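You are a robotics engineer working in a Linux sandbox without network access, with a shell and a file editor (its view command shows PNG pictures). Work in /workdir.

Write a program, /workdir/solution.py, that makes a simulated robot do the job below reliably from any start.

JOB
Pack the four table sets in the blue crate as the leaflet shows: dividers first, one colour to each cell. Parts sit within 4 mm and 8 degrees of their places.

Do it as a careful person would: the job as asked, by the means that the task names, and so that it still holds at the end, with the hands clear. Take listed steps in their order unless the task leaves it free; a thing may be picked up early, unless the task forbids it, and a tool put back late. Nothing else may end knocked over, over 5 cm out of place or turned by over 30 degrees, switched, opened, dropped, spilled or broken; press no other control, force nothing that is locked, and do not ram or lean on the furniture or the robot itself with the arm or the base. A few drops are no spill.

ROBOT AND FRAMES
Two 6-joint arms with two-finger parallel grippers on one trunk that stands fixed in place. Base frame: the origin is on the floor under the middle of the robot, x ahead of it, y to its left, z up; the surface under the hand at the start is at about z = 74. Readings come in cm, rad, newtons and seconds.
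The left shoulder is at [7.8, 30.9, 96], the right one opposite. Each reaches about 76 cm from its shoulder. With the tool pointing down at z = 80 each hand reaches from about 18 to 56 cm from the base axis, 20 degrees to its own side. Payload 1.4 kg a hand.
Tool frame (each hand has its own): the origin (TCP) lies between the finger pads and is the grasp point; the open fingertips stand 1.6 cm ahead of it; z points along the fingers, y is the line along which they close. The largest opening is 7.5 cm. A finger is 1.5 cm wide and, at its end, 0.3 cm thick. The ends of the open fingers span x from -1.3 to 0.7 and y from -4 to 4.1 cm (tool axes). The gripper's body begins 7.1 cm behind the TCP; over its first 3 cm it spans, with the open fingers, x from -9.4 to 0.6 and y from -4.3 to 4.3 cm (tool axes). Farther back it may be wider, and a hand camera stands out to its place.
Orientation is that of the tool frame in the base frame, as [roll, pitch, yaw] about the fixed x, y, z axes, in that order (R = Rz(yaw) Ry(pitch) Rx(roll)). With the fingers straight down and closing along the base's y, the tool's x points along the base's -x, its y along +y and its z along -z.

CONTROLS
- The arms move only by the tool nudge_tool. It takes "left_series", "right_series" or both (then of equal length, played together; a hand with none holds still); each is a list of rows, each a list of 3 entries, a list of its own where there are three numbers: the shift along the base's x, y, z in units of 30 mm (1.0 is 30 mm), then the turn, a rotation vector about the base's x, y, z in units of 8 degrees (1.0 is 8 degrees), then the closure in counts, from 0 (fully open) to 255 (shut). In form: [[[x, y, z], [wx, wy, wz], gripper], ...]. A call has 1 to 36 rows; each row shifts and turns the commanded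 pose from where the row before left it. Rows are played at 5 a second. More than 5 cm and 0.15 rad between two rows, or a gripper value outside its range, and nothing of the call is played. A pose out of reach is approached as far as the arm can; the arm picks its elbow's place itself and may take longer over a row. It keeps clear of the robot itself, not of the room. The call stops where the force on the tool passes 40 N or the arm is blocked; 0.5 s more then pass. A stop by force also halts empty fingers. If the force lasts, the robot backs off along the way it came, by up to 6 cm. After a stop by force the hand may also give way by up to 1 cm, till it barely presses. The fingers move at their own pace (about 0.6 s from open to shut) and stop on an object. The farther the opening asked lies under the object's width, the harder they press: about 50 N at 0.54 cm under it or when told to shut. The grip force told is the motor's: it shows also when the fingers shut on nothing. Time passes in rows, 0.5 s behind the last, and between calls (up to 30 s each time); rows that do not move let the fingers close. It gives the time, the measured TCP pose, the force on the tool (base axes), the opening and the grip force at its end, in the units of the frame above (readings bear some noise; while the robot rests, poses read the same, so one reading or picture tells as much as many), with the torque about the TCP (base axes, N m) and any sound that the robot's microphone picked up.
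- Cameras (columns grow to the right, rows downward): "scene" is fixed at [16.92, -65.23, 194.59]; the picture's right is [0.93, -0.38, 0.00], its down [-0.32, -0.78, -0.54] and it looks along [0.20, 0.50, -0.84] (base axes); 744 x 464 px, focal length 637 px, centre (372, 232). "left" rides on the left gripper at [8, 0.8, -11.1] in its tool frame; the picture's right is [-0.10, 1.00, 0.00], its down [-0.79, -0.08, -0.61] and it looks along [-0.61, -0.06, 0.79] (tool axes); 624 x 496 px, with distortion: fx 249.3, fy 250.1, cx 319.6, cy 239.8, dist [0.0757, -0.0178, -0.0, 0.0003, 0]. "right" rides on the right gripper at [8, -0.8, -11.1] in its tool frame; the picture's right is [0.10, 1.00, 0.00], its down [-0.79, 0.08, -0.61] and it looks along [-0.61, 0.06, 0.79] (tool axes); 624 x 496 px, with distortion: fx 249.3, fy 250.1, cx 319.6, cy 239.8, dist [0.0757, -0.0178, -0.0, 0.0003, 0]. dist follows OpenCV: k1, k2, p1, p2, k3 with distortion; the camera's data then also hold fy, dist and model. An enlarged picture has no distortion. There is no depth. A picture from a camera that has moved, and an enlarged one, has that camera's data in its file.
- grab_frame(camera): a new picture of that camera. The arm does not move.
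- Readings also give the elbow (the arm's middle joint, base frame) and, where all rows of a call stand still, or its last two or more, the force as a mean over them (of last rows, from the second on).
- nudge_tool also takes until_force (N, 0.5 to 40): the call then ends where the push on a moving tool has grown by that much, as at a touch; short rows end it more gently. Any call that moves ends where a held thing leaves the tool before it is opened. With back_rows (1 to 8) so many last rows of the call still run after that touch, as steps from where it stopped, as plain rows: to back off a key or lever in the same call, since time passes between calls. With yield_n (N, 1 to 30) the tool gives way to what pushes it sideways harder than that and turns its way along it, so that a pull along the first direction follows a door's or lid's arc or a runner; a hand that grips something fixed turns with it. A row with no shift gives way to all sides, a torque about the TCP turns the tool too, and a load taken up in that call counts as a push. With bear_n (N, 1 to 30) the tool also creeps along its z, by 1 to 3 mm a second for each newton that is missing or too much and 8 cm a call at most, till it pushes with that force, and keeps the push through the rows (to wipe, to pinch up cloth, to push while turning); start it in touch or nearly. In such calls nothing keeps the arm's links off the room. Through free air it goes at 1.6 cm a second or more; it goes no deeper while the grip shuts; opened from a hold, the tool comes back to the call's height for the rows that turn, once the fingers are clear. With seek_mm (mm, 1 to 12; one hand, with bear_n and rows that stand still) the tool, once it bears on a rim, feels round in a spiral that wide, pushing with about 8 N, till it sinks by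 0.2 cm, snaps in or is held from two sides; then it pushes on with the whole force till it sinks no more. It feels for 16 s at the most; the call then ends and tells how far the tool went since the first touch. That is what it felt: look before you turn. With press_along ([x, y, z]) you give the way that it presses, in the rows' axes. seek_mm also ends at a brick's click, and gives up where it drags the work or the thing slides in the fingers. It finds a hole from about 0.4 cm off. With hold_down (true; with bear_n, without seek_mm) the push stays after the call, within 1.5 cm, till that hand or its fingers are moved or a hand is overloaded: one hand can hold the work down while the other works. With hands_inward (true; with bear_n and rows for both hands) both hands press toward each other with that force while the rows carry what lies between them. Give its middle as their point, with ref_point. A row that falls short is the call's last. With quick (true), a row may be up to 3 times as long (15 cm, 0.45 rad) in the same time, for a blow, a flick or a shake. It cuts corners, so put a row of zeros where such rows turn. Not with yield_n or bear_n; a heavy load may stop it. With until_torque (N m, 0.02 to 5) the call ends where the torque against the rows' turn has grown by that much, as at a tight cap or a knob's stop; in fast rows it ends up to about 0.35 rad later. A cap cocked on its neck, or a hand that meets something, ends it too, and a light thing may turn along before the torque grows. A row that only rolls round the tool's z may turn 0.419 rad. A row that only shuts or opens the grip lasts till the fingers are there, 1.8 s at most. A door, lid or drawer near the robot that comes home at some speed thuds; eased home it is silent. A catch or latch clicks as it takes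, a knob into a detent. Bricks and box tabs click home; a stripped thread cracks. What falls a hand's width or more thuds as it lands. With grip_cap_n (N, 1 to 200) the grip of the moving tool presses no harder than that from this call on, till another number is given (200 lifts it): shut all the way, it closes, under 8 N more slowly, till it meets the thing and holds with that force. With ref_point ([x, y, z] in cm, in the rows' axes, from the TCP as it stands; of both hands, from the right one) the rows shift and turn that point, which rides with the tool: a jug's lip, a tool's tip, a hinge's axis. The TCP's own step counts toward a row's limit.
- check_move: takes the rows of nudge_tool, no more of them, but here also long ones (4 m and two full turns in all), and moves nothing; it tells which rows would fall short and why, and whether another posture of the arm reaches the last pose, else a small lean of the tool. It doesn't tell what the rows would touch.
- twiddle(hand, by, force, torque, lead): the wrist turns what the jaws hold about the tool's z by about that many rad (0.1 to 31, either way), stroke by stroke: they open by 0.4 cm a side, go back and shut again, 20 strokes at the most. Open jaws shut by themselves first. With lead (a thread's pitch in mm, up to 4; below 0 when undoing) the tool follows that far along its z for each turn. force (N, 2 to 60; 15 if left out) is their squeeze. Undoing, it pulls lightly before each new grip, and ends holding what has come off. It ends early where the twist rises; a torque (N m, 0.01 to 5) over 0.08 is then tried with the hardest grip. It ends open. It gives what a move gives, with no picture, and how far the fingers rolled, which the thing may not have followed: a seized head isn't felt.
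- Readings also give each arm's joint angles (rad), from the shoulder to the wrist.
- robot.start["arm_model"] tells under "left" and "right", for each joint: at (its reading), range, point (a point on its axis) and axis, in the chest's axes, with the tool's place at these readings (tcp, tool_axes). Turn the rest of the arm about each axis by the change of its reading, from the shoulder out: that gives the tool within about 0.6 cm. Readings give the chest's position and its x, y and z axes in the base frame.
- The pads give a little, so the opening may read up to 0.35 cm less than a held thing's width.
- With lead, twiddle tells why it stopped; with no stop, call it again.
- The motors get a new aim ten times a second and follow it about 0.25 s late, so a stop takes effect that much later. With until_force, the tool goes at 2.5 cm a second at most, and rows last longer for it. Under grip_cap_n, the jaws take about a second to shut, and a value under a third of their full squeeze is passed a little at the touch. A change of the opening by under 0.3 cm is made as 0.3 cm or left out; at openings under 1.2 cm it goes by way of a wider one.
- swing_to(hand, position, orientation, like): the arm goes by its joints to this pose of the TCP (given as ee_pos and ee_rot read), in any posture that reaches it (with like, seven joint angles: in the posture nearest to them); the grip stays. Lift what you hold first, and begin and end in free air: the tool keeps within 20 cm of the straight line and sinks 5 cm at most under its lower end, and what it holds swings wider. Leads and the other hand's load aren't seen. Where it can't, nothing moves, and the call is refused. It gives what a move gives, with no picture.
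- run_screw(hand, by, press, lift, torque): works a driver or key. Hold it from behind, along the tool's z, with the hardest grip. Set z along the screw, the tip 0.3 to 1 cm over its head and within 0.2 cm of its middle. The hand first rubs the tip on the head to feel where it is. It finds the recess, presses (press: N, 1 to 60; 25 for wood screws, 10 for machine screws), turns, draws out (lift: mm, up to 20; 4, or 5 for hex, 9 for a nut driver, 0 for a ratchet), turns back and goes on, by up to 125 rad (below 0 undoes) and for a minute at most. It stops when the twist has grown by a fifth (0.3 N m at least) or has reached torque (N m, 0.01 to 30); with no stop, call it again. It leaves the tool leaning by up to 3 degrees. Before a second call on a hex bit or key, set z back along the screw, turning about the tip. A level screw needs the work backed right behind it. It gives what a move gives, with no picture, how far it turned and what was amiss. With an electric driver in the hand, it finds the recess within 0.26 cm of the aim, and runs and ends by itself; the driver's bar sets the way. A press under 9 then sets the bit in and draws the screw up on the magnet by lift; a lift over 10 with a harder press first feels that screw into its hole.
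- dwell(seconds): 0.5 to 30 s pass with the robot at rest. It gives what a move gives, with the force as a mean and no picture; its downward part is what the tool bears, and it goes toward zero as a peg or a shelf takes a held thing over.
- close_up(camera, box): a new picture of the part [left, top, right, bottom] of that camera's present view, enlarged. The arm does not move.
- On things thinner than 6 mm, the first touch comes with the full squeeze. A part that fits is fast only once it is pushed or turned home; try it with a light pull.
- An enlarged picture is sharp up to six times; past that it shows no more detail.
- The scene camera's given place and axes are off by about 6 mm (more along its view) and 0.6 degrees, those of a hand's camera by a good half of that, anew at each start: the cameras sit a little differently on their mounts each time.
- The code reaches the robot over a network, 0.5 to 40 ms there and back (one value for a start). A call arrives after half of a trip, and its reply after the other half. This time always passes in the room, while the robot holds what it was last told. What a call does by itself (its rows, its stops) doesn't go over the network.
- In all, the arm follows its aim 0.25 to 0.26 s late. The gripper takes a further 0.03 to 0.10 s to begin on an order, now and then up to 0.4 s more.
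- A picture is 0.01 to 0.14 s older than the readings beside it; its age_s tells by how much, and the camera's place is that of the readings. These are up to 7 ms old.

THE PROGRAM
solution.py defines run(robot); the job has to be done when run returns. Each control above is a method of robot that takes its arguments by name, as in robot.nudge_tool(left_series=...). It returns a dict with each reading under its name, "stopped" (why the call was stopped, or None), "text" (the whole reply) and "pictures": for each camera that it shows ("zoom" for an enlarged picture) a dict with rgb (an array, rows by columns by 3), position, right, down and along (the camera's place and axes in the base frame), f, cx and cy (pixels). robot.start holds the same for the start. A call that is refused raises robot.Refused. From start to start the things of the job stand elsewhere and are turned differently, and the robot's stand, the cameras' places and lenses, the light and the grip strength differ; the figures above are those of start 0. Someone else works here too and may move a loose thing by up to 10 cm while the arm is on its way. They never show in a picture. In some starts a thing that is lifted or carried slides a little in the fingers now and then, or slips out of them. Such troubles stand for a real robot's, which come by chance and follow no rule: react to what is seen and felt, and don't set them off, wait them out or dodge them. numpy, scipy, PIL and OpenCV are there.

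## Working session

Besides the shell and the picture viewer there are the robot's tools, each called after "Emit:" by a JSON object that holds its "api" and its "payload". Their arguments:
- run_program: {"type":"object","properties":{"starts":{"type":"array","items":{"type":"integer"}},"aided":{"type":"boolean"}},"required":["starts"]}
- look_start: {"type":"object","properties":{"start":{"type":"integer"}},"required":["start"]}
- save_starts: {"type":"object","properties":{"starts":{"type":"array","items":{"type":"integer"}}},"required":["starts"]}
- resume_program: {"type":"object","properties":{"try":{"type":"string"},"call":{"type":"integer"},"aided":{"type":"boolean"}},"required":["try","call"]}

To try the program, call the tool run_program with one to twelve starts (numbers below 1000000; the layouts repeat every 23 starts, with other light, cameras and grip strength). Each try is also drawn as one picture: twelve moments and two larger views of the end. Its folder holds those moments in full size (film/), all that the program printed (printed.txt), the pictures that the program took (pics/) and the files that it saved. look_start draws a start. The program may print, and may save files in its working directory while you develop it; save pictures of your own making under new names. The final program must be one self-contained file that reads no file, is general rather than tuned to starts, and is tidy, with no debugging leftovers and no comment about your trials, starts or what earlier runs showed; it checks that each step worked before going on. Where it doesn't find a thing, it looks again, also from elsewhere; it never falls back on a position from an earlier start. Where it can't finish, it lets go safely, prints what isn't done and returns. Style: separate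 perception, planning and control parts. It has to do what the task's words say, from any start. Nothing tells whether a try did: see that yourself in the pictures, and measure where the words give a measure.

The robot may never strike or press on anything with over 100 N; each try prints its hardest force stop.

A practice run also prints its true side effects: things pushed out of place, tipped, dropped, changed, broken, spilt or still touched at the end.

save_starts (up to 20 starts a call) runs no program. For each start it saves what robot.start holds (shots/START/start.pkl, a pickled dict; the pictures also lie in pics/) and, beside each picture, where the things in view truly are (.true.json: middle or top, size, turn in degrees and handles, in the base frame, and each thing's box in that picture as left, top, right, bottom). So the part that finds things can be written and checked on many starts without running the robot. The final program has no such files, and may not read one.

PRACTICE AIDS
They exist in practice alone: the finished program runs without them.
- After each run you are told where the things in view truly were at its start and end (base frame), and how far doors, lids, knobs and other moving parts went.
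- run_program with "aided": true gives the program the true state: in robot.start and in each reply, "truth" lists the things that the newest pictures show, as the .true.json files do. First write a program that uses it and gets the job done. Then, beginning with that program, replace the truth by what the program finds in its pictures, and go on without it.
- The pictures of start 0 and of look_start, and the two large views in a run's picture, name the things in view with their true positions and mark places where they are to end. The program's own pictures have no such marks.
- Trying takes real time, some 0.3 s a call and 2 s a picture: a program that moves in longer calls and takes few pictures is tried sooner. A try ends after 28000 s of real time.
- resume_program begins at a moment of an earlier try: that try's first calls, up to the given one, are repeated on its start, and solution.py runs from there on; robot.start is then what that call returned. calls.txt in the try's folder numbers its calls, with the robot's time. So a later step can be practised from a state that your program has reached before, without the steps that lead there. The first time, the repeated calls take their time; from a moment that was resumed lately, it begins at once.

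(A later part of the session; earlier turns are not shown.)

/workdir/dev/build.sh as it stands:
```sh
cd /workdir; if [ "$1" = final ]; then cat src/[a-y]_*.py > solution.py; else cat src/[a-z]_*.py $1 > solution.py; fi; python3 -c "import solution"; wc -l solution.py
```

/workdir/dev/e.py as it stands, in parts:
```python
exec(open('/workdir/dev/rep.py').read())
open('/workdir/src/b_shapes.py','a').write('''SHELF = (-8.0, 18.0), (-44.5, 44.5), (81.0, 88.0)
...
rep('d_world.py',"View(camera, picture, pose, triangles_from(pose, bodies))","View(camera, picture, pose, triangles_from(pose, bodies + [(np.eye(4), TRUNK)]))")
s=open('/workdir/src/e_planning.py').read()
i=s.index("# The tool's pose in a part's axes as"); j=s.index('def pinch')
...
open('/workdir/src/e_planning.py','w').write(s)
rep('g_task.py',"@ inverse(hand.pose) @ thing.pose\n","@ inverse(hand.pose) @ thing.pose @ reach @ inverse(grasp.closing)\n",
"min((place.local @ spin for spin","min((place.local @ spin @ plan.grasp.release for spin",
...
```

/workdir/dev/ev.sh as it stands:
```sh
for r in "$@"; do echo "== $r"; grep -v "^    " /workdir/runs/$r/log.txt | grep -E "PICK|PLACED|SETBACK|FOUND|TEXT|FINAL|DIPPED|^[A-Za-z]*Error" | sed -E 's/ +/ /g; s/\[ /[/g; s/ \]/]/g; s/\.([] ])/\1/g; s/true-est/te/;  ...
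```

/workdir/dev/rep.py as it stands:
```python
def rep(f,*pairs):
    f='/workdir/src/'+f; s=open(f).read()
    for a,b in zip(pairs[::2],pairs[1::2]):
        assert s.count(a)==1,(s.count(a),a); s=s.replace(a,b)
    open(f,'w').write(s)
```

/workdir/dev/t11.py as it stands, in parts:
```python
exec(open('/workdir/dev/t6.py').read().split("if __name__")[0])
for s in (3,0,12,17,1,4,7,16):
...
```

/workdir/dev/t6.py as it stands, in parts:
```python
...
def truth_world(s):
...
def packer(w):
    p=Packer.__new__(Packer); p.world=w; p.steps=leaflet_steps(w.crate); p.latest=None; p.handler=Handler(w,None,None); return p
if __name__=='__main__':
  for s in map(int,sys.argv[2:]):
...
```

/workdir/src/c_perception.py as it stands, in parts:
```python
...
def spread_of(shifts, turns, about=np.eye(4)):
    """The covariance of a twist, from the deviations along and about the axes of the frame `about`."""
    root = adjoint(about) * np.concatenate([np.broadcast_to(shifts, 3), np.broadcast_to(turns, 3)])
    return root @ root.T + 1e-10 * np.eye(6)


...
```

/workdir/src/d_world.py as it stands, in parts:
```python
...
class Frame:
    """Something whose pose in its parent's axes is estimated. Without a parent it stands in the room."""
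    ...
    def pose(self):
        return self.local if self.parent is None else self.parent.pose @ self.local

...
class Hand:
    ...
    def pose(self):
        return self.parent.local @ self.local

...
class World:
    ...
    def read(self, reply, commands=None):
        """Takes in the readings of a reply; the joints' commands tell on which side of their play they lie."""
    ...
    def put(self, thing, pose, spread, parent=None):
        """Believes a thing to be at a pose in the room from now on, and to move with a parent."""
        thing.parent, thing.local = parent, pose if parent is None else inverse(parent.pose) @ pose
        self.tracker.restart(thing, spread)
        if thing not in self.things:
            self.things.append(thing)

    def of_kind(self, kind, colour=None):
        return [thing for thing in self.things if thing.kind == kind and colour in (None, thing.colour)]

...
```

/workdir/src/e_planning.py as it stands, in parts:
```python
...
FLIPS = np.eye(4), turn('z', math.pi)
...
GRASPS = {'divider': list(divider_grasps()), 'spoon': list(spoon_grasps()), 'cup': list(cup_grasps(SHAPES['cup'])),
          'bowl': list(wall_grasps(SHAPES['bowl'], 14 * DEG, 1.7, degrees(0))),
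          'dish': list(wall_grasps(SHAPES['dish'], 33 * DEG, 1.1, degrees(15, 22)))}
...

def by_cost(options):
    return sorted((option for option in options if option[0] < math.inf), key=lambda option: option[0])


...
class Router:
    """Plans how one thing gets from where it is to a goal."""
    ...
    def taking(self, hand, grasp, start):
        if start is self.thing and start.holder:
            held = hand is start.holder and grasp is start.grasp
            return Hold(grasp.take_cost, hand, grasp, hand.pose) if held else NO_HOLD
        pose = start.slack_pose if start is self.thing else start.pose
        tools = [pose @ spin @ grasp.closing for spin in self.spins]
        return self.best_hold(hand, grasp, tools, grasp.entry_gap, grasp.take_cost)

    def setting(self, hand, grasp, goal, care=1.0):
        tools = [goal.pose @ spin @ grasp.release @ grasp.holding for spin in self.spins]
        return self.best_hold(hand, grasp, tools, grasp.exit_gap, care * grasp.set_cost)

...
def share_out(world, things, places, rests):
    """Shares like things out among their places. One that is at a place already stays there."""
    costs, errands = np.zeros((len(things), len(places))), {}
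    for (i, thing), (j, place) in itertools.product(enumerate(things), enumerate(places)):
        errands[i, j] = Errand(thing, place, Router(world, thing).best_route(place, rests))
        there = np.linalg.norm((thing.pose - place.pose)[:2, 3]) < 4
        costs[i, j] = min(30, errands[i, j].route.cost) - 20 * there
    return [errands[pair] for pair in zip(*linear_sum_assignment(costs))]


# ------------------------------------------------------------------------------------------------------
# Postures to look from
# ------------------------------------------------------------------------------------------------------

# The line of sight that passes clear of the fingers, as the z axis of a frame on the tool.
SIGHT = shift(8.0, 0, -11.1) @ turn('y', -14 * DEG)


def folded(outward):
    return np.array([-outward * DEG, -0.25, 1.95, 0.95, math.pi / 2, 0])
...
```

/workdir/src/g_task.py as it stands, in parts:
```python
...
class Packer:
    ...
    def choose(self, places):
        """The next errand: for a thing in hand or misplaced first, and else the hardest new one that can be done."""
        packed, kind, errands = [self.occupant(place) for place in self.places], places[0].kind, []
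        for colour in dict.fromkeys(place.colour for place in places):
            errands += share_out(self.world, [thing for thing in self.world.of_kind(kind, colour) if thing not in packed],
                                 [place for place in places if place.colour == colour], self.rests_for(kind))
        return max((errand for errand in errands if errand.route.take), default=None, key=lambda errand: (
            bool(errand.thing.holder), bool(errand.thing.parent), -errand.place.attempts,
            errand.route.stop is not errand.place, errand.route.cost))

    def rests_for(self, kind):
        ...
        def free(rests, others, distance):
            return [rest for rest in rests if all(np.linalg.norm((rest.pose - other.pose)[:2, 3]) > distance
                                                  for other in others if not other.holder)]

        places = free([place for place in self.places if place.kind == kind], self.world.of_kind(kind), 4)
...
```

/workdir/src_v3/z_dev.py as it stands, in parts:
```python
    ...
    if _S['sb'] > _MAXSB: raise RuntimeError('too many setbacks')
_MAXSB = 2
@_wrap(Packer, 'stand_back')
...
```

```bash
cd /workdir; cat src/c_perception.py
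```

```text
# ======================================================================================================
# PERCEPTION
# ======================================================================================================

RANDOM = np.random.default_rng(1)
PROFILE_STEP = 0.5


def colour_share(rgb, colour):
    """How surely pixels have a colour, from 0 to 1."""
    red, green, blue = np.moveaxis(rgb + 10, -1, 0)
    if colour == 'green':
        return np.minimum(ramp(red / green, 0.93, 0.84), ramp(blue / green, 1.15, 1.04))
    if colour == 'blue':
        return np.minimum.reduce([ramp(red / blue, 0.72, 0.6), ramp(red / green, 0.9, 0.82),
                                  ramp(green / blue, 0.9, 0.8)])
    if colour == 'yellow':
        return np.minimum.reduce([ramp(blue / green, 0.7, 0.55), ramp(green / red, 0.58, 0.68),
                                  ramp(green / red, 1.1, 1.0)])
    if colour == 'red':
        return np.minimum(ramp(green / red, 0.6, 0.48), ramp(blue / red, 0.7, 0.55))
    grey = np.minimum.reduce([ramp(red / green, 1.24, 1.14), ramp(red / green, 0.8, 0.88),
                              ramp(blue / green, 0.7, 0.8)])
    if colour == 'white':
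        return np.minimum.reduce([grey, ramp(blue / green, 1.45, 1.3), ramp(green, 35, 55)])
    return ramp(green, 130, 100)


def brightness(rgb):
    return rgb.mean(axis=-1) + 25


def ochre(rgb):
    return (rgb[..., 1] - rgb[..., 2]) / brightness(rgb)


class View:
    """A picture without distortion, with its camera's name and pose, and the arms' triangles in its axes."""

    def __init__(self, camera, picture, pose, robot):
        self.camera, self.pose, self.robot = camera, pose, robot
        self.rgb = np.asarray(picture['rgb'], np.float32)
        self.focal = picture['f']
        self.centre = np.array([picture['cx'], picture['cy']], float)
        self.size = np.array(self.rgb.shape[1::-1])

    def project(self, points):
        return points[..., :2] / np.maximum(points[..., 2:], 0.5) * self.focal + self.centre

    def rays(self, pixels):
        return np.column_stack([(pixels - self.centre) / self.focal, np.ones(len(pixels))])

    def contains(self, points, margin=4):
        pixels = self.project(points)
        return (points[..., 2] > 2) & ((pixels > margin) & (pixels < self.size - 1 - margin)).all(axis=-1)

    @staticmethod
    def sample(image, pixels):
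        pixels = np.clip(pixels, -1e4, 1e4).astype(np.float32)
        return cv2.remap(image, pixels, None, cv2.INTER_LINEAR, borderMode=cv2.BORDER_REPLICATE)

    def mask_of(self, triangles):
        """The pixels that triangles cover."""
        mask = np.zeros(self.rgb.shape[:2], np.uint8)
        for triangle in self.project(triangles[(triangles[..., 2] > 0.5).all(axis=1)]):
            cv2.fillConvexPoly(mask, triangle.round().astype(np.int32), 1)
        return cv2.dilate(mask, np.ones((3, 3), np.uint8)) > 0

    def likeness(self, thing, distance):
        """For each pixel, how well it could show the thing's telling colour. The crate's covers what is in it."""
        smooth = cv2.GaussianBlur(self.rgb, (0, 0), 0.7)

        def disc(width):
            return cv2.getStructuringElement(cv2.MORPH_ELLIPSE, (int(width * self.focal / distance) + 2 | 1,) * 2)

        if thing.kind == 'crate':
            return cv2.morphologyEx(colour_share(smooth, thing.colour), cv2.MORPH_CLOSE, np.ones_like(disc(9)))
        if thing.colour != 'white':
            return colour_share(smooth, thing.colour)
        if thing.painted:
            ridges = ramp(cv2.morphologyEx(ochre(smooth), cv2.MORPH_TOPHAT, disc(0.9)), 0.04, 0.1)
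            return cv2.dilate(ridges * ramp(smooth[..., 0] - smooth[..., 1], 0, 8), disc(0.3))
        light = np.log(brightness(smooth))
        return colour_share(smooth, 'white') * ramp(cv2.morphologyEx(light, cv2.MORPH_TOPHAT, disc(6)), 0.05, 0.25)


# ------------------------------------------------------------------------------------------------------
# Fitting an outline to the edges in a picture
# ------------------------------------------------------------------------------------------------------

class Profiles:
    """The colours along the normals of an outline's points, and what they tell of edges; scale is in pixels per cm."""

    def __init__(self, view, pixels, across, scale, offsets):
        places = pixels[:, None] + offsets[:, None] * across[:, None]
        along = (across[:, ::-1] * (-1, 1) * np.maximum(0.16 * scale, 1.2)[:, None])[:, None]
        rgb = sum(view.sample(view.rgb, places + k * along) for k in np.linspace(-1, 1, 5)) / 5
        self.offsets, self.bead = offsets, BEAD_RADIUS * scale
        self.rgb = gaussian_filter1d(rgb, 1.0, axis=1)
        self.slope = gaussian_filter1d(rgb, 1.4, axis=1, order=1) / PROFILE_STEP / brightness(rgb)[..., None]

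    def beside(self, values, distance):
        steps = np.rint(np.reshape(distance, (-1, 1)) / PROFILE_STEP).astype(int)
        return np.take_along_axis(values, np.clip(np.arange(len(self.offsets)) + steps, 0, len(self.offsets) - 1), 1)

    def sides(self, colour):
        """How surely a colour lies just inside and just outside of each offset."""
        share = colour_share(self.rgb, colour)
        return self.beside(share, -2), self.beside(share, 2.5)

    def edges(self, thing, shaded):
        """Gives, per offset, how well an edge of a thing there fits, and that edge's exact offset."""
        if thing.round:
            strength, match = self.painted_bead() if thing.painted else self.plain_bead(thing.colour)
        elif thing.kind == 'spoon':
            strength, match = self.glazed_edge(thing.colour)
        else:
            strength, match = np.where(shaded[:, None], self.step_into_shade(thing.colour), self.border(thing.colour))
        before, after = self.beside(strength, -PROFILE_STEP), self.beside(strength, PROFILE_STEP)
        peaks = (strength > before) & (strength > after)
        fractions = peaks * (after - before) / np.maximum(4 * strength - 2 * (before + after), 1e-9)
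        return peaks * match * strength / (strength + 0.04), self.offsets + PROFILE_STEP * fractions

    def border(self, colour):
        inside, outside = self.sides(colour)
        match = inside * (1 - (0.45 if colour == 'dark' else 1.0) * outside)
        if colour in DIVIDERS:
            # Over the crate, a divider's glossy side takes on so much blue that only the crate's own blue tells its end.
            inside, outside = self.sides('blue')
            match = np.maximum(match, 0.8 * outside * (1 - inside))
        return np.linalg.norm(self.slope, axis=2), match

    def step_into_shade(self, colour):
        return np.maximum(-self.slope.sum(axis=2) / 1.7, 0), np.maximum(*self.sides(colour))

    def glazed_edge(self, colour):
        """Glaze mirrors its surroundings, so any clear edge may be the one."""
        inside, outside = self.sides(colour)
        return np.maximum(np.linalg.norm(self.slope, axis=2) - 0.035, 0), 0.65 + 0.35 * (inside - 0.6 * outside)

    def painted_bead(self):
        tint = ochre(self.rgb)
        core = sum(self.beside(tint, k * self.bead) for k in np.linspace(-1, 1, 7)) / 7
        flanks = self.beside(tint, -self.bead - 2), self.beside(tint, self.bead + 2)
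        return np.maximum(core - sum(flanks) / 2, 0), ramp(core - np.maximum(*flanks), 0.01, 0.06)

    def plain_bead(self, colour):
        """Two edges that run on side by side, next to the vessel's smooth inside, which may lie in deep shade."""
        contrast = np.linalg.norm(gaussian_filter1d(self.slope, 0.8, axis=0), axis=2)
        both = np.sqrt(self.beside(contrast, -self.bead) * self.beside(contrast, self.bead))
        unrest = (self.beside(contrast, -2 * self.bead - 2) + self.beside(contrast, -3 * self.bead - 3)) / 2
        glaze = np.maximum(colour_share(self.rgb, colour), 0.6 * ramp(brightness(self.rgb), 50, 40))
        return np.maximum(both - unrest - 0.05, 0), self.beside(glaze, -self.bead - 2)


def vote(evidence, offsets, jacobian, spread, tolerance):
    """The twist, among random ones, that puts the most outline points near fitting edges."""
    root, best = np.linalg.cholesky(spread), np.zeros((1, 6))
    for width in (1.2, 0.5, 0.25):
        reach = max(1.0, tolerance * width) / PROFILE_STEP
        near = gaussian_filter1d(maximum_filter1d(evidence, int(2 * reach) | 1, axis=1), reach / 2, axis=1)
        trials = np.concatenate([best, np.resize(best, (500, 6)) + width * RANDOM.standard_normal((500, 6))])
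        places = np.rint((trials @ root.T @ jacobian.T - offsets[0]) / PROFILE_STEP).astype(int)
        scores = near[np.arange(len(near)), np.clip(places, 0, len(offsets) - 1)].mean(axis=1)
        best = trials[np.argsort(0.004 * (trials ** 2).sum(axis=1) - scores)[:10]]
    return root @ best[0]


# A fitted pose in the camera's axes. The edges alone ask for the twist that solves information @ twist = pull.
# Of count visible points the share quality lies on edges; surprise is the squared deviation from the expected pose.
Sighting = namedtuple('Sighting', 'pose information pull quality count surprise')


def visible_outline(view, thing, pose, blockers):
    outline = thing.shape.outline(inverse(pose)[:3, 3])
    points = apply(pose, outline.points)
    shown = view.contains(points)
    shown[shown] = ~behind(points[shown], blockers, 0.25)
    return Outline(*(column[shown] for column in outline))


def colour_fill(view, thing, pose, blockers):
    """The share of a thing's visible part that has its colour."""
    points = apply(pose, thing.shape.surface_points(48))
    points = points[view.contains(points) & ~behind(points, blockers, 0.25)]
    return colour_share(view.sample(view.rgb, view.project(points)[None]), thing.colour).mean() if len(points) else 0.5


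def fit_outline(view, thing, expected, spread, blockers, start=None):
    """Fits a thing's pose near the expected one, whose twist has the covariance spread. None if too little shows."""
    prior = np.zeros((7, 7))
    prior[:6, :6], prior[6, 6] = np.linalg.inv(spread), 1.0
    pose, doubt = (expected, spread) if start is None else (start, spread / 9)
    for step in range(5):
        points, normals, shaded = visible_outline(view, thing, pose, blockers)
        if len(points) < 14:
            return None
        seen, across = apply(pose, points), normals @ pose[:2, :3].T
        scale = view.focal / (seen[:, 2] * np.linalg.norm(across, axis=1))
        jacobian = scale[:, None] * np.column_stack([normals, np.cross(points, normals)])
        noise = np.hypot(0.5, 0.025 * scale)
        deviation = np.minimum(np.sqrt(((jacobian @ doubt) * jacobian).sum(axis=1) + 2 * noise ** 2), 16)
        reach = math.ceil(3 * deviation.max() + BEAD_RADIUS * scale.max() + 4)
        offsets = np.arange(-reach, reach + 0.1, PROFILE_STEP)
        evidence, exact = Profiles(view, view.project(seen), unit(across), scale, offsets).edges(thing, shaded)
        if step < 2 and np.median(deviation / noise) > 2.5:
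            pose = pose @ from_twist(vote(evidence, offsets, jacobian, doubt, np.median(deviation) / 2))
            rough = jacobian / np.median(deviation)
            doubt = np.linalg.inv(np.linalg.inv(doubt) + 25 * rough.T @ rough / len(points))
            continue

        weighed = evidence * np.exp(-0.5 * (offsets / (1.5 * deviation[:, None])) ** 2)
        chosen = np.arange(len(points)), weighed.argmax(axis=1)
        found, fitting = exact[chosen], ramp(evidence[chosen], 0.12, 0.35)
        # The seventh unknown lets the whole outline seem a little too wide or too narrow.
        design = np.column_stack([jacobian, np.hypot(0.25, 0.02 * scale)])
        so_far, change = np.append(twist_between(expected, pose), 0), np.zeros(7)
        for width in (deviation, (deviation + noise) / 2, noise, noise):
            weights = fitting / noise ** 2 / (1 + ((found - design @ change) / (2 * width)) ** 2) ** 2
            normal, pull = design.T * weights @ design, design.T @ (weights * found)
            change = np.linalg.solve(normal + prior, pull - prior @ so_far)
        quality = np.mean(fitting * (abs(found - design @ change) < 2.5 * noise))
        information = normal[:6, :6] - np.outer(normal[:6, 6], normal[:6, 6]) / (normal[6, 6] + 1)
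        pull = pull[:6] - normal[:6, 6] * pull[6] / (normal[6, 6] + 1) - information @ change[:6]
        pose, doubt = pose @ from_twist(change[:6]), np.linalg.inv(prior[:6, :6] + information / 30)
        if step and abs(design[:, :6] @ change[:6]).max() < 0.3:
            break
    twist = twist_between(expected, pose)
    return Sighting(pose, information, pull, quality, len(points), twist @ prior[:6, :6] @ twist)


# ------------------------------------------------------------------------------------------------------
# Searching a picture for a thing by its colour
# ------------------------------------------------------------------------------------------------------

def poses_from_twists(twists):
    poses = np.tile(np.eye(4), (len(twists), 1, 1))
    poses[:, :3, :3], poses[:, :3, 3] = Rotation.from_rotvec(twists[:, 3:]).as_matrix(), twists[:, :3]
    return poses


class ColourSearch:
    """Rates poses in the camera's axes: the thing's colour should fill its outline and end there."""

    def __init__(self, view, thing, distance, hidden):
        self.view, self.shape = view, thing.shape
        self.probes = self.shape.rim_points(28) if thing.painted else self.shape.surface_points(48)
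        self.corners = self.shape.corners[ConvexHull(self.shape.corners).vertices]
        likeness = view.likeness(thing, distance)
        self.pixels = np.argwhere((likeness > 0.6) & ~hidden)[:, ::-1]
        self.map = cv2.GaussianBlur(np.where(hidden, 0.4, likeness).astype(np.float32), (0, 0), 1.0)
        self.map[[0, -1]] = self.map[:, [0, -1]] = 0.4

    def scores(self, poses):
        axes, origins = poses[:, :3, :3], poses[:, None, :3, 3]
        rays = unit(axes @ self.shape.middle + origins[:, 0])
        sideways = unit(np.cross(rays[:, None], circle(14)))
        extremes = self.corners[(sideways @ axes @ self.corners.T).argmax(axis=2)]
        outside = extremes @ axes.transpose(0, 2, 1) + origins + 0.7 * sideways
        inside = self.probes @ axes.transpose(0, 2, 1) + origins
        filled, spilt = (self.view.sample(self.map, self.view.project(points)).mean(axis=1)
                         for points in (inside, outside))
        return filled - 0.6 * spilt

    def climb(self, poses, spread, rounds=6):
        """Improves each pose by ever smaller random twists. Gives the poses and their scores, the best first."""
        root, rows = np.linalg.cholesky(spread), np.arange(len(poses))
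        for step in range(rounds):
            twists = 0.7 ** step * RANDOM.standard_normal((60, 6)) @ root.T
            twists[0] = 0
            trials = poses[:, None] @ poses_from_twists(twists)
            scores = self.scores(trials.reshape(-1, 4, 4)).reshape(len(poses), -1)
            poses = trials[rows, scores.argmax(axis=1)]
        order = np.argsort(-scores.max(axis=1))
        return poses[order], scores.max(axis=1)[order]

    def near(self, expected, spread):
        """The best pose within the spread about an expected one."""
        poses = expected @ poses_from_twists(RANDOM.multivariate_normal(np.zeros(6), spread, 1000))
        return self.climb(poses[np.argsort(-self.scores(poses))[:10]], spread / 4)[0][0]

    def resting(self, camera, rest, yaws):
        """Likely poses of the thing on a level surface; rest is its pose there but for x, y and yaw."""
        if len(self.pixels) < 20:
            return []
        count = 4000
        rays = self.view.rays(RANDOM.choice(self.pixels, count)) @ camera[:3, :3].T
        poses = poses_from_twists(np.outer(RANDOM.uniform(*yaws, count), (0, 0, 0, 0, 0, 1))) @ rest
        probes = np.einsum('nij,nj->ni', poses[:, :3, :3], RANDOM.choice(self.probes, count)) + poses[:, :3, 3]
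        depths = (probes[:, 2] - camera[2, 3]) / np.minimum(rays[:, 2], -0.05)
        poses[:, :2, 3] += (camera[:3, 3] + depths[:, None] * rays - probes)[:, :2]
        poses = inverse(camera) @ poses[on_table(poses[:, :3, 3]) & (unit(rays)[:, 2] < -0.4)]
        if not len(poses):
            return []
        poses = apart(poses[np.argsort(-self.scores(poses))], 1.5, 12)
        spread = resting_spread(rest, 0.15 * self.shape.radius, min(0.12, (yaws[1] - yaws[0]) / 8))
        poses, scores = self.climb(poses, spread, 8)
        return apart(poses[scores > 0.5], 3.0, 5)


def on_table(points):
    return (points[..., 0] > 15) & (points[..., 0] < 75) & (abs(points[..., 1]) < 90)


def apart(poses, distance, count):
    """The first poses that keep a distance from each other."""
    chosen = []
    while len(poses) and len(chosen) < count:
        chosen.append(poses[0])
        poses = poses[np.linalg.norm(poses[:, :3, 3] - poses[0, :3, 3], axis=1) > distance]
    return np.array(chosen)


def spread_of(shifts, turns, about=np.eye(4)):
    """The covariance of a twist, from the deviations along and about the axes of the frame `about`."""
    root = adjoint(about) * np.concatenate([np.broadcast_to(shifts, 3), np.broadcast_to(turns, 3)])
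    return root @ root.T + 1e-10 * np.eye(6)


def resting_spread(pose, slide, spin, rise=0.02, tip=0.002):
    """The spread of a thing that rests on a level surface."""
    return spread_of((slide, slide, rise), (tip, tip, spin), inverse(moved(pose, -pose[:3, 3])))


def adjoint(pose):
    """Turns a twist of a frame into the twist of its parent that moves the frame alike."""
    matrix = np.zeros((6, 6))
    matrix[:3, :3] = matrix[3:, 3:] = pose[:3, :3]
    matrix[:3, 3:] = np.cross(pose[:3, 3], pose[:3, :3].T).T
    return matrix
```

```bash
cd /workdir; cat > dev/t22.py <<'E'
import sys
sys.argv=[sys.argv[0]]+sys.argv[1:]
src=open('/workdir/dev/t6.py').read().split("if __name__")[0]; exec(src)
s=int(sys.argv[1]); w=truth_world(s); p=packer(w)
for st in p.steps[:-1]:
    for g in st:
        t=[t for t in w.of_kind(g.kind,g.colour) if t.parent is None][0]; w.put(t,g.pose,spread_of(.1,.01),w.crate)
G=GRASPS['spoon']
def nm(g): return ('e' if g.entry_gap>5 else 'f')+str([i for i,x in enumerate(G) if x is g][0]//2%2)+':%d'%[-10,5,20,33,43,52,62][[i for i,x in enumerate(G) if x is g][0]//4]
for t in w.of_kind('spoon'):
    r=Router(w,t)
    for h in w.hands.values():
        print(t,t.pose[:2,3].round(),h.name,*['%s=%.1f'%(nm(g),c) for g in G if (c:=r.taking(h,g,t).cost)<99])
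for pl in p.steps[-1]:
  for f in (0,1):
    for h in w.hands.values():
        print(pl.colour,pl.pose[:2,3].round(),'flip',f,h.name,*['%s=%.1f'%(nm(g),c) for g in G if (c:=r.setting(h,g,Frame(pl.local@FLIPS[f],pl.parent)).cost)<99])
E
python3 dev/t22.py 4
```

```text
white spoon [ 38. -23.] left f1:52=0.0 f1:62=0.0
white spoon [ 38. -23.] right f0:-10=0.0 e0:-10=2.7 f1:-10=0.0 f0:5=0.0 e0:5=1.8 f1:5=0.1 f0:20=0.0 e0:20=1.8 f1:20=0.8 f0:33=0.0 e0:33=1.8 f0:43=0.0 e0:43=1.8 f0:52=0.1 e0:52=2.0 f0:62=1.3 e0:62=3.0
green spoon [ 44. -22.] left f1:62=0.2
green spoon [ 44. -22.] right f0:-10=0.4 f1:-10=0.0 f0:5=0.1 e0:5=1.8 f1:5=0.2 f0:20=0.0 e0:20=1.8 f1:20=0.7 f0:33=0.0 e0:33=1.8 f0:43=0.0 e0:43=3.0 f0:52=0.1 f0:62=0.8
white spoon [ 50. -22.] left
white spoon [ 50. -22.] right f1:-10=0.7 f0:5=1.2 e0:5=2.2 f1:5=1.3 f0:20=0.7 e0:20=1.8 f0:33=0.6 e0:33=1.8 f0:43=0.6 e0:43=3.0 f0:52=0.9
green spoon [ 55. -22.] left
green spoon [ 55. -22.] right e0:20=1.8 e0:33=2.4
green [60. 33.] flip 0 left e0:33=0.7 f1:33=2.8 e0:43=1.4 f1:43=1.4 e0:52=2.2 f1:52=2.2 e0:62=4.7 f1:62=3.2
green [60. 33.] flip 0 right
green [60. 33.] flip 1 left f0:20=9.0 f0:33=0.7 e1:33=0.7 f0:43=1.4 e1:43=1.4 f0:52=2.2 e1:52=2.2 f0:62=3.2 e1:62=4.8
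green [60. 33.] flip 1 right
white [60. 11.] flip 0 left e0:33=1.1 e0:43=1.4 e0:52=2.2 f0:62=7.9 e0:62=4.7
white [60. 11.] flip 0 right f0:62=3.2
white [60. 11.] flip 1 left e1:33=1.2 f1:43=9.7 e1:43=1.4 f1:52=3.4 e1:52=2.2 f1:62=3.2 e1:62=4.8
white [60. 11.] flip 1 right f1:52=10.3 f1:62=3.2
white [38. 33.] flip 0 left f1:-10=0.4 e1:-10=0.6 f1:5=0.0 e1:5=0.0 f1:20=0.2 e1:20=0.2 f1:33=0.7 e1:33=0.7 f1:43=1.4 e1:43=1.4 f1:52=2.2 e1:52=2.2 f1:62=3.4 e1:62=3.2
white [38. 33.] flip 0 right
white [38. 33.] flip 1 left f0:-10=0.7 e0:-10=0.5 f0:5=0.0 e0:5=0.0 f0:20=0.2 e0:20=0.2 f0:33=0.7 e0:33=0.7 f0:43=1.4 e0:43=1.4 f0:52=2.2 e0:52=2.2 f0:62=3.2 e0:62=3.2
white [38. 33.] flip 1 right
green [38. 11.] flip 0 left f0:-10=1.6 e0:-10=0.4 e1:-10=0.5 f0:5=0.0 e0:5=0.3 e1:5=0.0 f0:20=0.2 e0:20=1.5 e1:20=0.2 f0:33=0.7 e1:33=0.7 f0:43=1.4 e1:43=1.4 f0:52=2.2 e1:52=2.2 f0:62=3.4 e1:62=3.6
green [38. 11.] flip 0 right e1:20=0.5 e1:33=0.7 e1:43=1.4 e1:52=2.2 e1:62=3.2
green [38. 11.] flip 1 left e0:-10=0.5 e1:-10=0.4 e0:5=0.0 f1:5=0.0 e1:5=0.3 e0:20=0.2 f1:20=0.2 e1:20=1.5 e0:33=0.7 f1:33=0.7 e0:43=1.4 f1:43=1.4 e0:52=2.2 f1:52=2.2 e0:62=3.7 f1:62=3.3
green [38. 11.] flip 1 right e0:20=0.4 e0:33=0.7 e0:43=1.4 e0:52=2.2 e0:62=3.2
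```

```bash
cd /workdir; python3 - <<'E'
exec(open('/workdir/dev/rep.py').read())
rep('g_task.py','''        return max((errand for errand in errands if errand.route.take), default=None, key=lambda errand: (
            bool(errand.thing.holder), bool(errand.thing.parent), -errand.place.attempts,
            errand.route.stop is not errand.place, errand.route.cost))
''','''        return most_urgent([errand for errand in errands if errand.route.take])
''','''        """The next errand: for a thing in hand or misplaced first, and else the hardest new one that can be done."""
''','''        """The next errand toward filling some places, or None."""
''')
rep('e_planning.py','''    return [errands[pair] for pair in zip(*linear_sum_assignment(costs))]
''','''    return [errands[pair] for pair in zip(*linear_sum_assignment(costs))]


def most_urgent(errands):
    """The errand for a thing in hand or misplaced, or else the hardest one whose place no other needs as a rest."""
    def urgency(errand):
        needed = any(ground_distance(other.route.stop, errand.place) < 4 for other in errands if other is not errand)
        return (bool(errand.thing.holder), bool(errand.thing.parent), not needed, -errand.place.attempts,
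                errand.route.cost)

    return max(errands, key=urgency, default=None)
''','''        there = np.linalg.norm((thing.pose - place.pose)[:2, 3]) < 4
        costs[i, j] = min(30, errands[i, j].route.cost) - 20 * there
''','''        costs[i, j] = min(30, errands[i, j].route.cost) - 20 * (ground_distance(thing, place) < 4)
''','''def by_cost(options):''','''def ground_distance(one, other):
    return np.linalg.norm((one.pose - other.pose)[:2, 3])


def by_cost(options):''')
rep('g_task.py','''            return [rest for rest in rests if all(np.linalg.norm((rest.pose - other.pose)[:2, 3]) > distance
                                                  for other in others if not other.holder)]
''','''            return [rest for rest in rests
                    if all(other.holder or ground_distance(rest, other) > distance for other in others)]
''')
E
sh dev/build.sh; (python3 dev/t6.py spo 4 5 6 7 > /tmp/a.txt 2>&1 &) ; python3 dev/t6.py spo 8 9 10 11 > /tmp/b.txt 2>&1; sleep 20; cat /tmp/a.txt /tmp/b.txt; cat src/a_base.py | sed -n 1,173p
```

```text
2219 solution.py
4 [49 22]  sR4.5 sR1.9e>L0.0 sR1.9e>L2.1e sL3.4 7s
5 [50 22]  sR2.1e>L2.1e sR3.9 sL3.2 sL2.2 7s
6 [44  7]  sR0.6>L0.8 sR0.0>R1.2 sR0.7 sR0.0 4s
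7 [50 27]  sL3.8e sL1.2>L0.0 sR1.9e>L2.6e sL2.2 10s
8 [41 12]  sR0.1>L2.3 sR0.1>L0.0 sR1.8 sR0.6 4s
9 [44 12]  sR0.3>L0.8 sR2.9 sR1.9 sR0.5 3s
10 [50  7]  sR1.8e>L1.4 sR0.8>R1.5 sR1.4 sR0.1 6s
11 [50 27]  sR2.3e>L2.6e sL0.8>L2.6e sL2.2 sL1.4 10s
"""Pack four table sets into the blue crate as the leaflet shows.

GEOMETRY    poses, the arms' kinematics, and the shapes of the hand and of the parts
PERCEPTION  finds things in pictures, and tracks them together with the arms' own errors
PLANNING    chooses the arm, the grasp and free paths
CONTROL     drives the soft joints to true poses
TASK        the leaflet's steps, each one checked

Lengths are in cm and angles in rad. A pose is a 4 x 4 matrix. A twist is a small change of a pose in
its own axes: a shift, then a rotation vector.
"""
import contextlib
import functools
import itertools
import math
from collections import Counter, namedtuple

import cv2
import numpy as np
from scipy.ndimage import gaussian_filter1d, maximum_filter1d
from scipy.optimize import linear_sum_assignment
from scipy.spatial import ConvexHull, KDTree
from scipy.spatial.transform import Rotation

# ======================================================================================================
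# GEOMETRY
# ======================================================================================================

DEG = math.pi / 180
X, Y, Z = np.eye(3)
TABLE_Z = 74.0
TRAY_Z = TABLE_Z + 0.4


def shift(x=0.0, y=0.0, z=0.0):
    pose = np.eye(4)
    pose[:3, 3] = x, y, z
    return pose


def turn(axis, angle):
    """A rotation about the axis named 'x', 'y' or 'z'."""
    i, j = {'x': (1, 2), 'y': (2, 0), 'z': (0, 1)}[axis]
    pose = np.eye(4)
    pose[i, i] = pose[j, j] = math.cos(angle)
    pose[j, i] = math.sin(angle)
    pose[i, j] = -pose[j, i]
    return pose


def inverse(pose):
    result = np.eye(4)
    result[:3, :3] = pose[:3, :3].T
    result[:3, 3] = -pose[:3, 3] @ pose[:3, :3]
    return result


def from_twist(twist):
    pose = shift(*twist[:3])
    pose[:3, :3] = cv2.Rodrigues(np.array(twist[3:], float))[0]
    return pose


def rotation_vector(matrix):
    skew = np.array([matrix[2, 1] - matrix[1, 2], matrix[0, 2] - matrix[2, 0], matrix[1, 0] - matrix[0, 1]]) / 2
    sine, cosine = math.sqrt(skew @ skew), (matrix[0, 0] + matrix[1, 1] + matrix[2, 2] - 1) / 2
    if cosine < -0.99:
        return Rotation.from_matrix(matrix[:3, :3]).as_rotvec()
    return skew * math.atan2(sine, cosine) / sine if sine > 1e-12 else skew


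def twist_between(start, end):
    change = inverse(start) @ end
    return np.concatenate([change[:3, 3], rotation_vector(change)])


def apply(pose, points):
    return np.asarray(points) @ pose[:3, :3].T + pose[:3, 3]


def moved(pose, vector):
    """The pose shifted by a vector that is given in the parent's axes."""
    return shift(*vector) @ pose


def unit(vectors):
    return vectors / (np.linalg.norm(vectors, axis=-1, keepdims=True) + 1e-12)


def ramp(value, zero, one):
    return np.clip((value - zero) / (one - zero), 0, 1)


def tilt_of(pose):
    return math.acos(min(1.0, max(-1.0, pose[2, 2])))


# ------------------------------------------------------------------------------------------------------
# Kinematics: base turn, shoulder, elbow, wrist pitch, wrist yaw, roll
# ------------------------------------------------------------------------------------------------------

HANDS = ('left', 'right')
SIDE = {'left': 1, 'right': -1}
JOINT_LOW = np.array([-2.48, -1.43, 0.36, -1.43, 0.14, -1.95])
JOINT_HIGH = np.array([2.91, 1.95, 2.95, 1.43, 3.0, 1.95])
SHOULDER_OFFSET, UPPER_ARM, FOREARM, WRIST_LINK = 2.0, 26.4, (24.5, 0.0, 6.0), 7.4
WRIST_TO_TOOL = turn('y', math.pi / 2) @ shift(4.4, 0, 16.63)
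TOOL_TO_WRIST = inverse(WRIST_TO_TOOL)


def arm_base(hand):
    return np.array([6.0, 30.0 * SIDE[hand], 96.0])


def link_frames(hand, q):
    """The poses of the upper arm, the forearm, the wrist link and the tool."""
    side = SIDE[hand]
    upper = shift(*arm_base(hand)) @ turn('z', -side * q[0]) @ shift(SHOULDER_OFFSET) @ turn('y', q[1])
    fore = upper @ shift(z=UPPER_ARM) @ turn('y', q[2] - math.pi / 2)
    wrist = fore @ shift(*FOREARM) @ turn('y', q[3])
    flange = wrist @ shift(WRIST_LINK) @ turn('z', side * (q[4] - math.pi / 2)) @ turn('x', -side * q[5])
    return upper, fore, wrist, flange @ WRIST_TO_TOOL


def tool_at(hand, q):
    return link_frames(hand, q)[3]


def joints_for(hand, tool):
    """The joint angles that give a tool pose, whatever their limits. If it is too far away, the arm is straight."""
    side = SIDE[hand]
    flange = tool @ TOOL_TO_WRIST
    centre = flange[:3, 3] - arm_base(hand)
    azimuth = math.atan2(centre[1], centre[0])
    in_plane = turn('z', -azimuth) @ flange
    yaw = math.asin(min(1.0, max(-1.0, in_plane[1, 0])))
    pitch = math.atan2(-in_plane[2, 0], in_plane[0, 0])
    out = math.hypot(centre[0], centre[1]) - SHOULDER_OFFSET - WRIST_LINK * math.cos(pitch)
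    up = centre[2] + WRIST_LINK * math.sin(pitch)
    forearm = math.hypot(*FOREARM)
    cosine = (out ** 2 + up ** 2 - UPPER_ARM ** 2 - forearm ** 2) / (2 * UPPER_ARM * forearm)
    bend = math.acos(min(1.0, max(-1.0, cosine)))
    shoulder = math.atan2(out, up) - math.atan2(forearm * math.sin(bend), UPPER_ARM + forearm * cosine)
    elbow = bend + math.atan2(FOREARM[2], FOREARM[0])
    roll = turn('z', -yaw) @ turn('y', -pitch) @ in_plane
    return np.array([-side * azimuth, shoulder, elbow, pitch - shoulder - elbow + math.pi / 2,
                     math.pi / 2 + side * yaw, -side * math.atan2(roll[2, 1], roll[1, 1])])


def joint_room(q):
    """How far the joints are from their nearest limit; negative beyond it."""
    return min((q - JOINT_LOW).min(), (JOINT_HIGH - q).min())


def gravity_torques(hand, q):
    """The torque (N m) that the arm's own weight puts on each joint."""
    upper, fore, wrist, tool = link_frames(hand, q)
    pivots = [upper[:3, 3], fore[:3, 3], wrist[:3, 3], apply(wrist, WRIST_LINK * X)]
    axes = [upper[:3, 1]] * 3 + [SIDE[hand] * wrist[:3, 2]]
    centres = np.array([(pivots[0] + pivots[1]) / 2, (pivots[1] + pivots[2]) / 2, pivots[3],
                        pivots[3] + 6.4 * tool[:3, 2]])
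    weights = 0.0981 * np.array([1.47, 0.98, 0.47, 1.1])
    torques = np.zeros(6)
    for i, (pivot, axis) in enumerate(zip(pivots, axes)):
        lever = weights[i:] @ (centres[i:] - pivot)
        torques[i + 1] = lever[0] * axis[1] - lever[1] * axis[0]
    return torques


def tool_jacobian(hand, q):
    """The tool's twist for a turn of each joint."""
    tool = tool_at(hand, q)
    return np.column_stack([twist_between(tool, tool_at(hand, q + 1e-5 * step)) / 1e-5 for step in np.eye(6)])
```

```bash
cd /workdir; sed -i 's/^_MAXSB = 2/_MAXSB = 4/' src/z_dev.py; sh dev/build.sh
```

```text
2219 solution.py
```

Emit:
{"api": "run_program", "payload": {"starts": [50,54], "aided": true}}

```text
start 50: the program ran to its end; ended at 333 s after 194 calls; force stops 0; side effects: sets upper is still touched; picture: runs/021_start50/film.png
truly, at the start (base frame, cm): blue crate middle [48.9, 22.3, 76.3], turned -90.0 degrees; yellow divider middle [62.0, -9.1, 76.5], turned -89.0 degrees; red divider middle [65.3, -9.1, 76.5], turned -89.0 degrees; white side dish middle [39.7, 59.2, 75.6], turned -90.0 degrees; white soup bowl middle [39.8, -0.1, 76.7], turned -89.0 degrees; white tasting cup middle [62.5, 63.5, 77.2], turned -90.0 degrees; white soup spoon middle [38.8, -22.5, 80.7], turned -89.0 degrees; green side dish middle [39.7, 45.7, 75.6], turned -90.0 degrees; green soup bowl middle [40.1, -11.9, 76.7], turned -89.0 degrees; green tasting cup middle [62.5, 55.7, 77.2], turned -90.0 degrees; green soup spoon middle [44.4, -22.3, 80.7], turned -89.0 degrees; white side dish middle [52.2, 59.2, 75.6], turned -90.0 degrees; white soup bowl middle [52.3, -11.7, 76.7], turned -89.0 degrees; white tasting cup middle [62.5, 40.1, 77.2],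 turned -90.0 degrees; white soup spoon middle [50.0, -22.2, 80.7], turned -89.0 degrees; green side dish middle [52.2, 45.7, 75.6], turned -90.0 degrees
truly, at the end (base frame, cm): blue crate middle [48.9, 22.3, 76.3], turned -90.0 degrees; yellow divider middle [48.9, 22.3, 76.5], turned -90.0 degrees; red divider middle [36.7, -0.7, 91.5], turned -93.0 degrees; white side dish middle [39.7, 59.2, 75.6], turned -90.0 degrees; white soup bowl middle [39.3, -0.5, 76.7], turned -92.0 degrees; white tasting cup middle [62.5, 63.5, 77.2], turned -90.0 degrees; white soup spoon middle [36.8, -22.7, 80.7], turned -92.0 degrees; green side dish middle [39.7, 45.7, 75.6], turned -90.0 degrees; green soup bowl middle [38.8, -12.3, 76.7], turned -92.0 degrees; green tasting cup middle [62.5, 55.7, 77.2], turned -90.0 degrees; green soup spoon middle [42.4, -23.0, 80.7], turned -92.0 degrees; white side dish middle [52.2, 59.2, 75.6], turned -90.0 degrees; white soup bowl middle [51.0, -12.8, 76.7], turned -92.0 degrees; white tasting cup middle [62.5, 40.1, 77.2], turned -90.0 degrees; white soup spoon middle [48.0, -23.2, 80.7], turned -92.0 degrees; green side dish middle [52.2, 45.7, 75.6], turned -90.0 degrees
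Setback: the fingers missed the red divider.
Setback: the fingers missed the red divider.
Setback: the fingers missed the red divider.
Setback: the fingers missed the red divider.
on.py", line 2131, in <lambda>
    orig = getattr(cls, name); setattr(cls, name, lambda *a, **k: f(orig, *a, **k))
                                                                  ~^^^^^^^^^^^^^^^
  File "solution.py", line 2192, in _
    if _S['sb'] > _MAXSB: raise RuntimeError('too many setbacks')
                          ^^^^^^^^^^^^^^^^^^^^^^^^^^^^^^^^^^^^^^^
RuntimeError: too many setbacks

real 578 s cpu 36

start 54: the program ran to its end; ended at 1082 s after 654 calls; force stops 0; side effects: none; picture: runs/021_start54/film.png
truly, at the start (base frame, cm): blue crate middle [40.9, 12.0, 76.3], turned -89.0 degrees; yellow divider middle [55.9, -20.6, 76.5], turned -93.0 degrees; red divider middle [59.2, -20.8, 76.5], turned -93.0 degrees; white side dish middle [34.7, 49.2, 75.6], turned -90.0 degrees; white soup bowl middle [34.4, -10.0, 76.7], turned -93.0 degrees; white tasting cup middle [57.5, 53.5, 77.2], turned -90.0 degrees; white soup spoon middle [31.8, -32.2, 80.7], turned -93.0 degrees; green side dish middle [34.7, 35.7, 75.6], turned -90.0 degrees; green soup bowl middle [33.8, -21.8, 76.7], turned -93.0 degrees; green tasting cup middle [57.5, 45.7, 77.2], turned -90.0 degrees; green soup spoon middle [37.4, -32.5, 80.7], turned -93.0 degrees; white side dish middle [47.2, 49.2, 75.6], turned -90.0 degrees; white soup bowl middle [46.0, -22.4, 76.7], turned -93.0 degrees; white tasting cup middle [57.5, 30.1, 77.2], turned -90.0 degrees; white soup spoon middle [43.0, -32.8, 80.7], turned -93.0 degrees; green side dish middle [47.2, 35.7, 75.6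], turned -90.0 degrees
truly, at the end (base frame, cm): blue crate middle [40.9, 12.0, 76.3], turned -89.0 degrees; yellow divider middle [40.9, 12.0, 76.5], turned -89.0 degrees; red divider middle [40.9, 12.0, 76.5], turned -179.0 degrees; white side dish middle [34.3, 18.4, 75.6], turned -164.0 degrees; white soup bowl middle [34.4, 18.4, 77.2], turned -94.0 degrees; white tasting cup middle [34.5, 18.4, 78.5], turned 151.0 degrees; white soup spoon middle [29.3, 23.2, 80.7], turned 46.0 degrees; green side dish middle [47.2, 18.5, 75.6], turned -43.0 degrees; green soup bowl middle [34.5, 5.6, 77.2], turned -49.0 degrees; green tasting cup middle [34.6, 5.2, 78.5], turned -179.0 degrees; green soup spoon middle [52.1, 23.4, 80.7], turned -44.0 degrees; white side dish middle [47.4, 5.6, 75.6], turned -75.0 degrees; white soup bowl middle [47.4, 5.5, 77.2], turned -3.0 degrees; white tasting cup middle [47.7, 5.6, 78.5], turned -59.0 degrees; white soup spoon middle [52.5, 0.7, 80.7], turned -134.0 degrees; green side dish middle [34.4, 5.5, 75.6], turned -148.0 degrees
Setback: the green dish is not where it was.
All parts are packed.
real 1496 s cpu 65
```

```bash
cd /workdir; sh dev/ev.sh 021_start50 021_start54
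```

```text
== 021_start50
38 FOUND 18 {('divider', 'red'): 1}
46 FOUND 19 {}
47 PICK ydiv15 r c8.0 off-4.9 tilt45 lean-10 elbow0.64 | 63 PICK ydiv15 l c2.1 off-10.7 tilt8 lean19 elbow1.90 | 98 PLACED ydiv15 [1.5 -0.5 0.3] tilt0.0 misfit0.39 te [-1.4 0.5 -0.3] tilt0/0
99 PICK rdiv17 r c10.8 off-10.4 tilt35 lean-19 elbow0.74 | 114 PICK rdiv17 l c0.8 off-5.5 tilt22 lean20 elbow1.93 | 123 SETBACK the fingers missed the red divider
132 PICK rdiv17 l c0.8 off-5.5 tilt22 lean20 elbow1.93 | 141 SETBACK the fingers missed the red divider
150 PICK rdiv17 l c0.8 off-5.5 tilt22 lean20 elbow1.91 | 159 SETBACK the fingers missed the red divider
168 PICK rdiv17 l c0.8 off-5.5 tilt22 lean20 elbow1.91 | 177 SETBACK the fingers missed the red divider
186 PICK rdiv17 l c0.8 off-5.5 tilt22 lean20 elbow1.91 | 194 SETBACK the fingers missed the red divider
too setbacks
== 021_start54
44 FOUND 19 {}
45 PICK ydiv12 r c0.1 off-3.0 tilt22 lean0 elbow1.13 | 81 PLACED ydiv12 [0.6 0 0.1] tilt0.0 misfit0.14 te [-0.6 -1 -0.1] tilt0/0
82 PICK rdiv16 r c0.8 off-3.0 tilt22 lean-5 elbow1.02 | 134 PLACED rdiv16 [0.5 0.3 0] tilt0.0 misfit0.14 te [-0.5 -0.3 -0] tilt0/0
135 PICK gdis2 l c0.2 off-0.5 tilt33 lean-33 elbow1.80 | 156 PLACED gdis2 [-0.8 -0 -0.1] tilt0.1 misfit0.20 te [0.2 0.2 0.5] tilt0/0
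157 PICK gdis0 l c0.1 off-0.5 tilt33 lean-33 elbow1.46 | 162 SETBACK the green dish is not where it was
172 FOUND 19 {}
173 PICK wdis4 l c0.1 off-0.5 tilt33 lean-33 elbow1.65 | 193 PLACED wdis4 [-0.3 0.7 -0.1] tilt0.1 misfit0.20 te [0.1 -0.3 0.5] tilt0/0
194 PICK wdis5 l c0.1 off-0.5 tilt33 lean-33 elbow1.16 | 218 PLACED wdis5 [-0.6 0.2 -0] tilt0.1 misfit0.16 te [-0.3 -0.6 0.4] tilt0/0
219 PICK gdis18 l c0.1 off-0.5 tilt33 lean-33 elbow1.93 | 241 PLACED gdis18 [-1.2 1.4 -0.2] tilt0.0 misfit0.46 te [-0.2 -0.5 0.6] tilt0/0
242 PICK gbow7 r c0.0 off-0.7 tilt15 lean-14 elbow2.03 | 263 PLACED gbow7 [-3 0 -0.1] tilt0.2 misfit0.78 te [-0.3 -0.1 -0.5] tilt0/0
263 PICK gbow7 r c0.0 off0.7 tilt15 lean14 elbow1.31 | 291 PLACED gbow7 [0.1 2.4 -0.2] tilt0.2 misfit0.58 te [-0.4 -0.4 -0.5] tilt0/0
292 PICK gbow10 l c0.0 off-0.7 tilt15 lean-14 elbow1.17 | 313 PLACED gbow10 [2.4 1.8 0.2] tilt0.4 misfit0.79 
313 PICK gbow10 l c0.0 off-0.7 tilt15 lean-14 elbow1.97 | 335 PLACED gbow10 [1.4 -0.1 0.1] tilt0.3 misfit0.40 
336 PICK wbow1 r c0.0 off-0.7 tilt15 lean-14 elbow1.46 | 357 PLACED wbow1 [-0.8 -0.4 -0.1] tilt0.3 misfit0.25 te [-0 -0.9 -0.5] tilt0/0
358 PICK wbow9 l c0.0 off-0.7 tilt15 lean-14 elbow1.60 | 378 PLACED wbow9 [0.7 0.3 -0] tilt0.1 misfit0.19 te [0.2 0 -0.6] tilt0/0
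379 PICK gcup8 l c0.6 off-0.4 tilt35 lean-0 elbow1.65 | 401 PLACED gcup8 [-1 -1.8 -0.2] tilt0.8 misfit0.44 
402 PICK wcup17 l c0.5 off-0.4 tilt35 lean0 elbow1.69 | 425 PLACED wcup17 [2.4 0.3 0.1] tilt0.2 misfit0.60 te [-0.3 -0.6 -0.7] tilt0/0
425 PICK wcup3 l c0.9 off-0.5 tilt24 lean0 elbow0.98 | 446 PLACED wcup3 [1.7 0.1 0] tilt0.3 misfit0.40 te [0.3 0.4 -0.7] tilt0/0
446 PICK gcup6 l c0.1 off-0.5 tilt24 lean0 elbow1.20 | 472 PLACED gcup6 [1.6 -1.2 0.5] tilt1.3 misfit0.55 te [-0.6 -0.4 -1.1] tilt0/1
473 PICK gspo14 r c0.0 off0.3 tilt20 lean-3 elbow2.07 | 500 PLACED gspo14 [-0 -0.5 0] tilt0.2 misfit0.45 te [-0.1 0.3 -0] tilt0/0
501 PICK gspo14 l c1.8 off-0.7 tilt33 lean0 elbow1.74 | 531 PLACED gspo14 [-0.1 0.1 0] tilt0.8 misfit0.76 te [0.1 -0.8 0] tilt1/1
532 PICK wspo13 r c0.0 off0.3 tilt20 lean3 elbow2.29 | 568 PLACED wspo13 [-0.2 -0.3 0] tilt1.1 misfit0.32 te [0.2 -0.4 0] tilt1/1
570 PICK wspo13 l c0.0 off0.3 tilt6 lean-3 elbow1.69 | 598 PLACED wspo13 [0.1 -0.2 -0] tilt1.8 misfit0.44 te [1.2 -0.2 0.2] tilt2/2
599 PICK wspo11 r c0.1 off0.3 tilt33 lean3 elbow1.74 | 626 PLACED wspo11 [0.8 -0 -0.1] tilt1.6 misfit0.56 te [-0.5 -0.4 0.2] tilt2/2
627 PICK gspo15 r c0.2 off0.3 tilt6 lean3 elbow1.45 | 652 PLACED gspo15 [-0.7 0.1 -0.1] tilt0.4 misfit0.25 
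654 FINAL ydiv:0.12/1 rdiv:0.13/1 gdis:0.22/1 wdis:0.20/1 wdis:0.23/1 gdis:0.44/2 gbow:0.38/2 wbow:0.34/1 wbow:0.18/1 gbow:0.61/2 gcup:0.33/1 wcup:0.59/1 wcup:0.35/1 gcup:0.55/1 gspo:0.42/1 wspo:0.60/1 wspo:0.45/1 gspo:0.25/1
```

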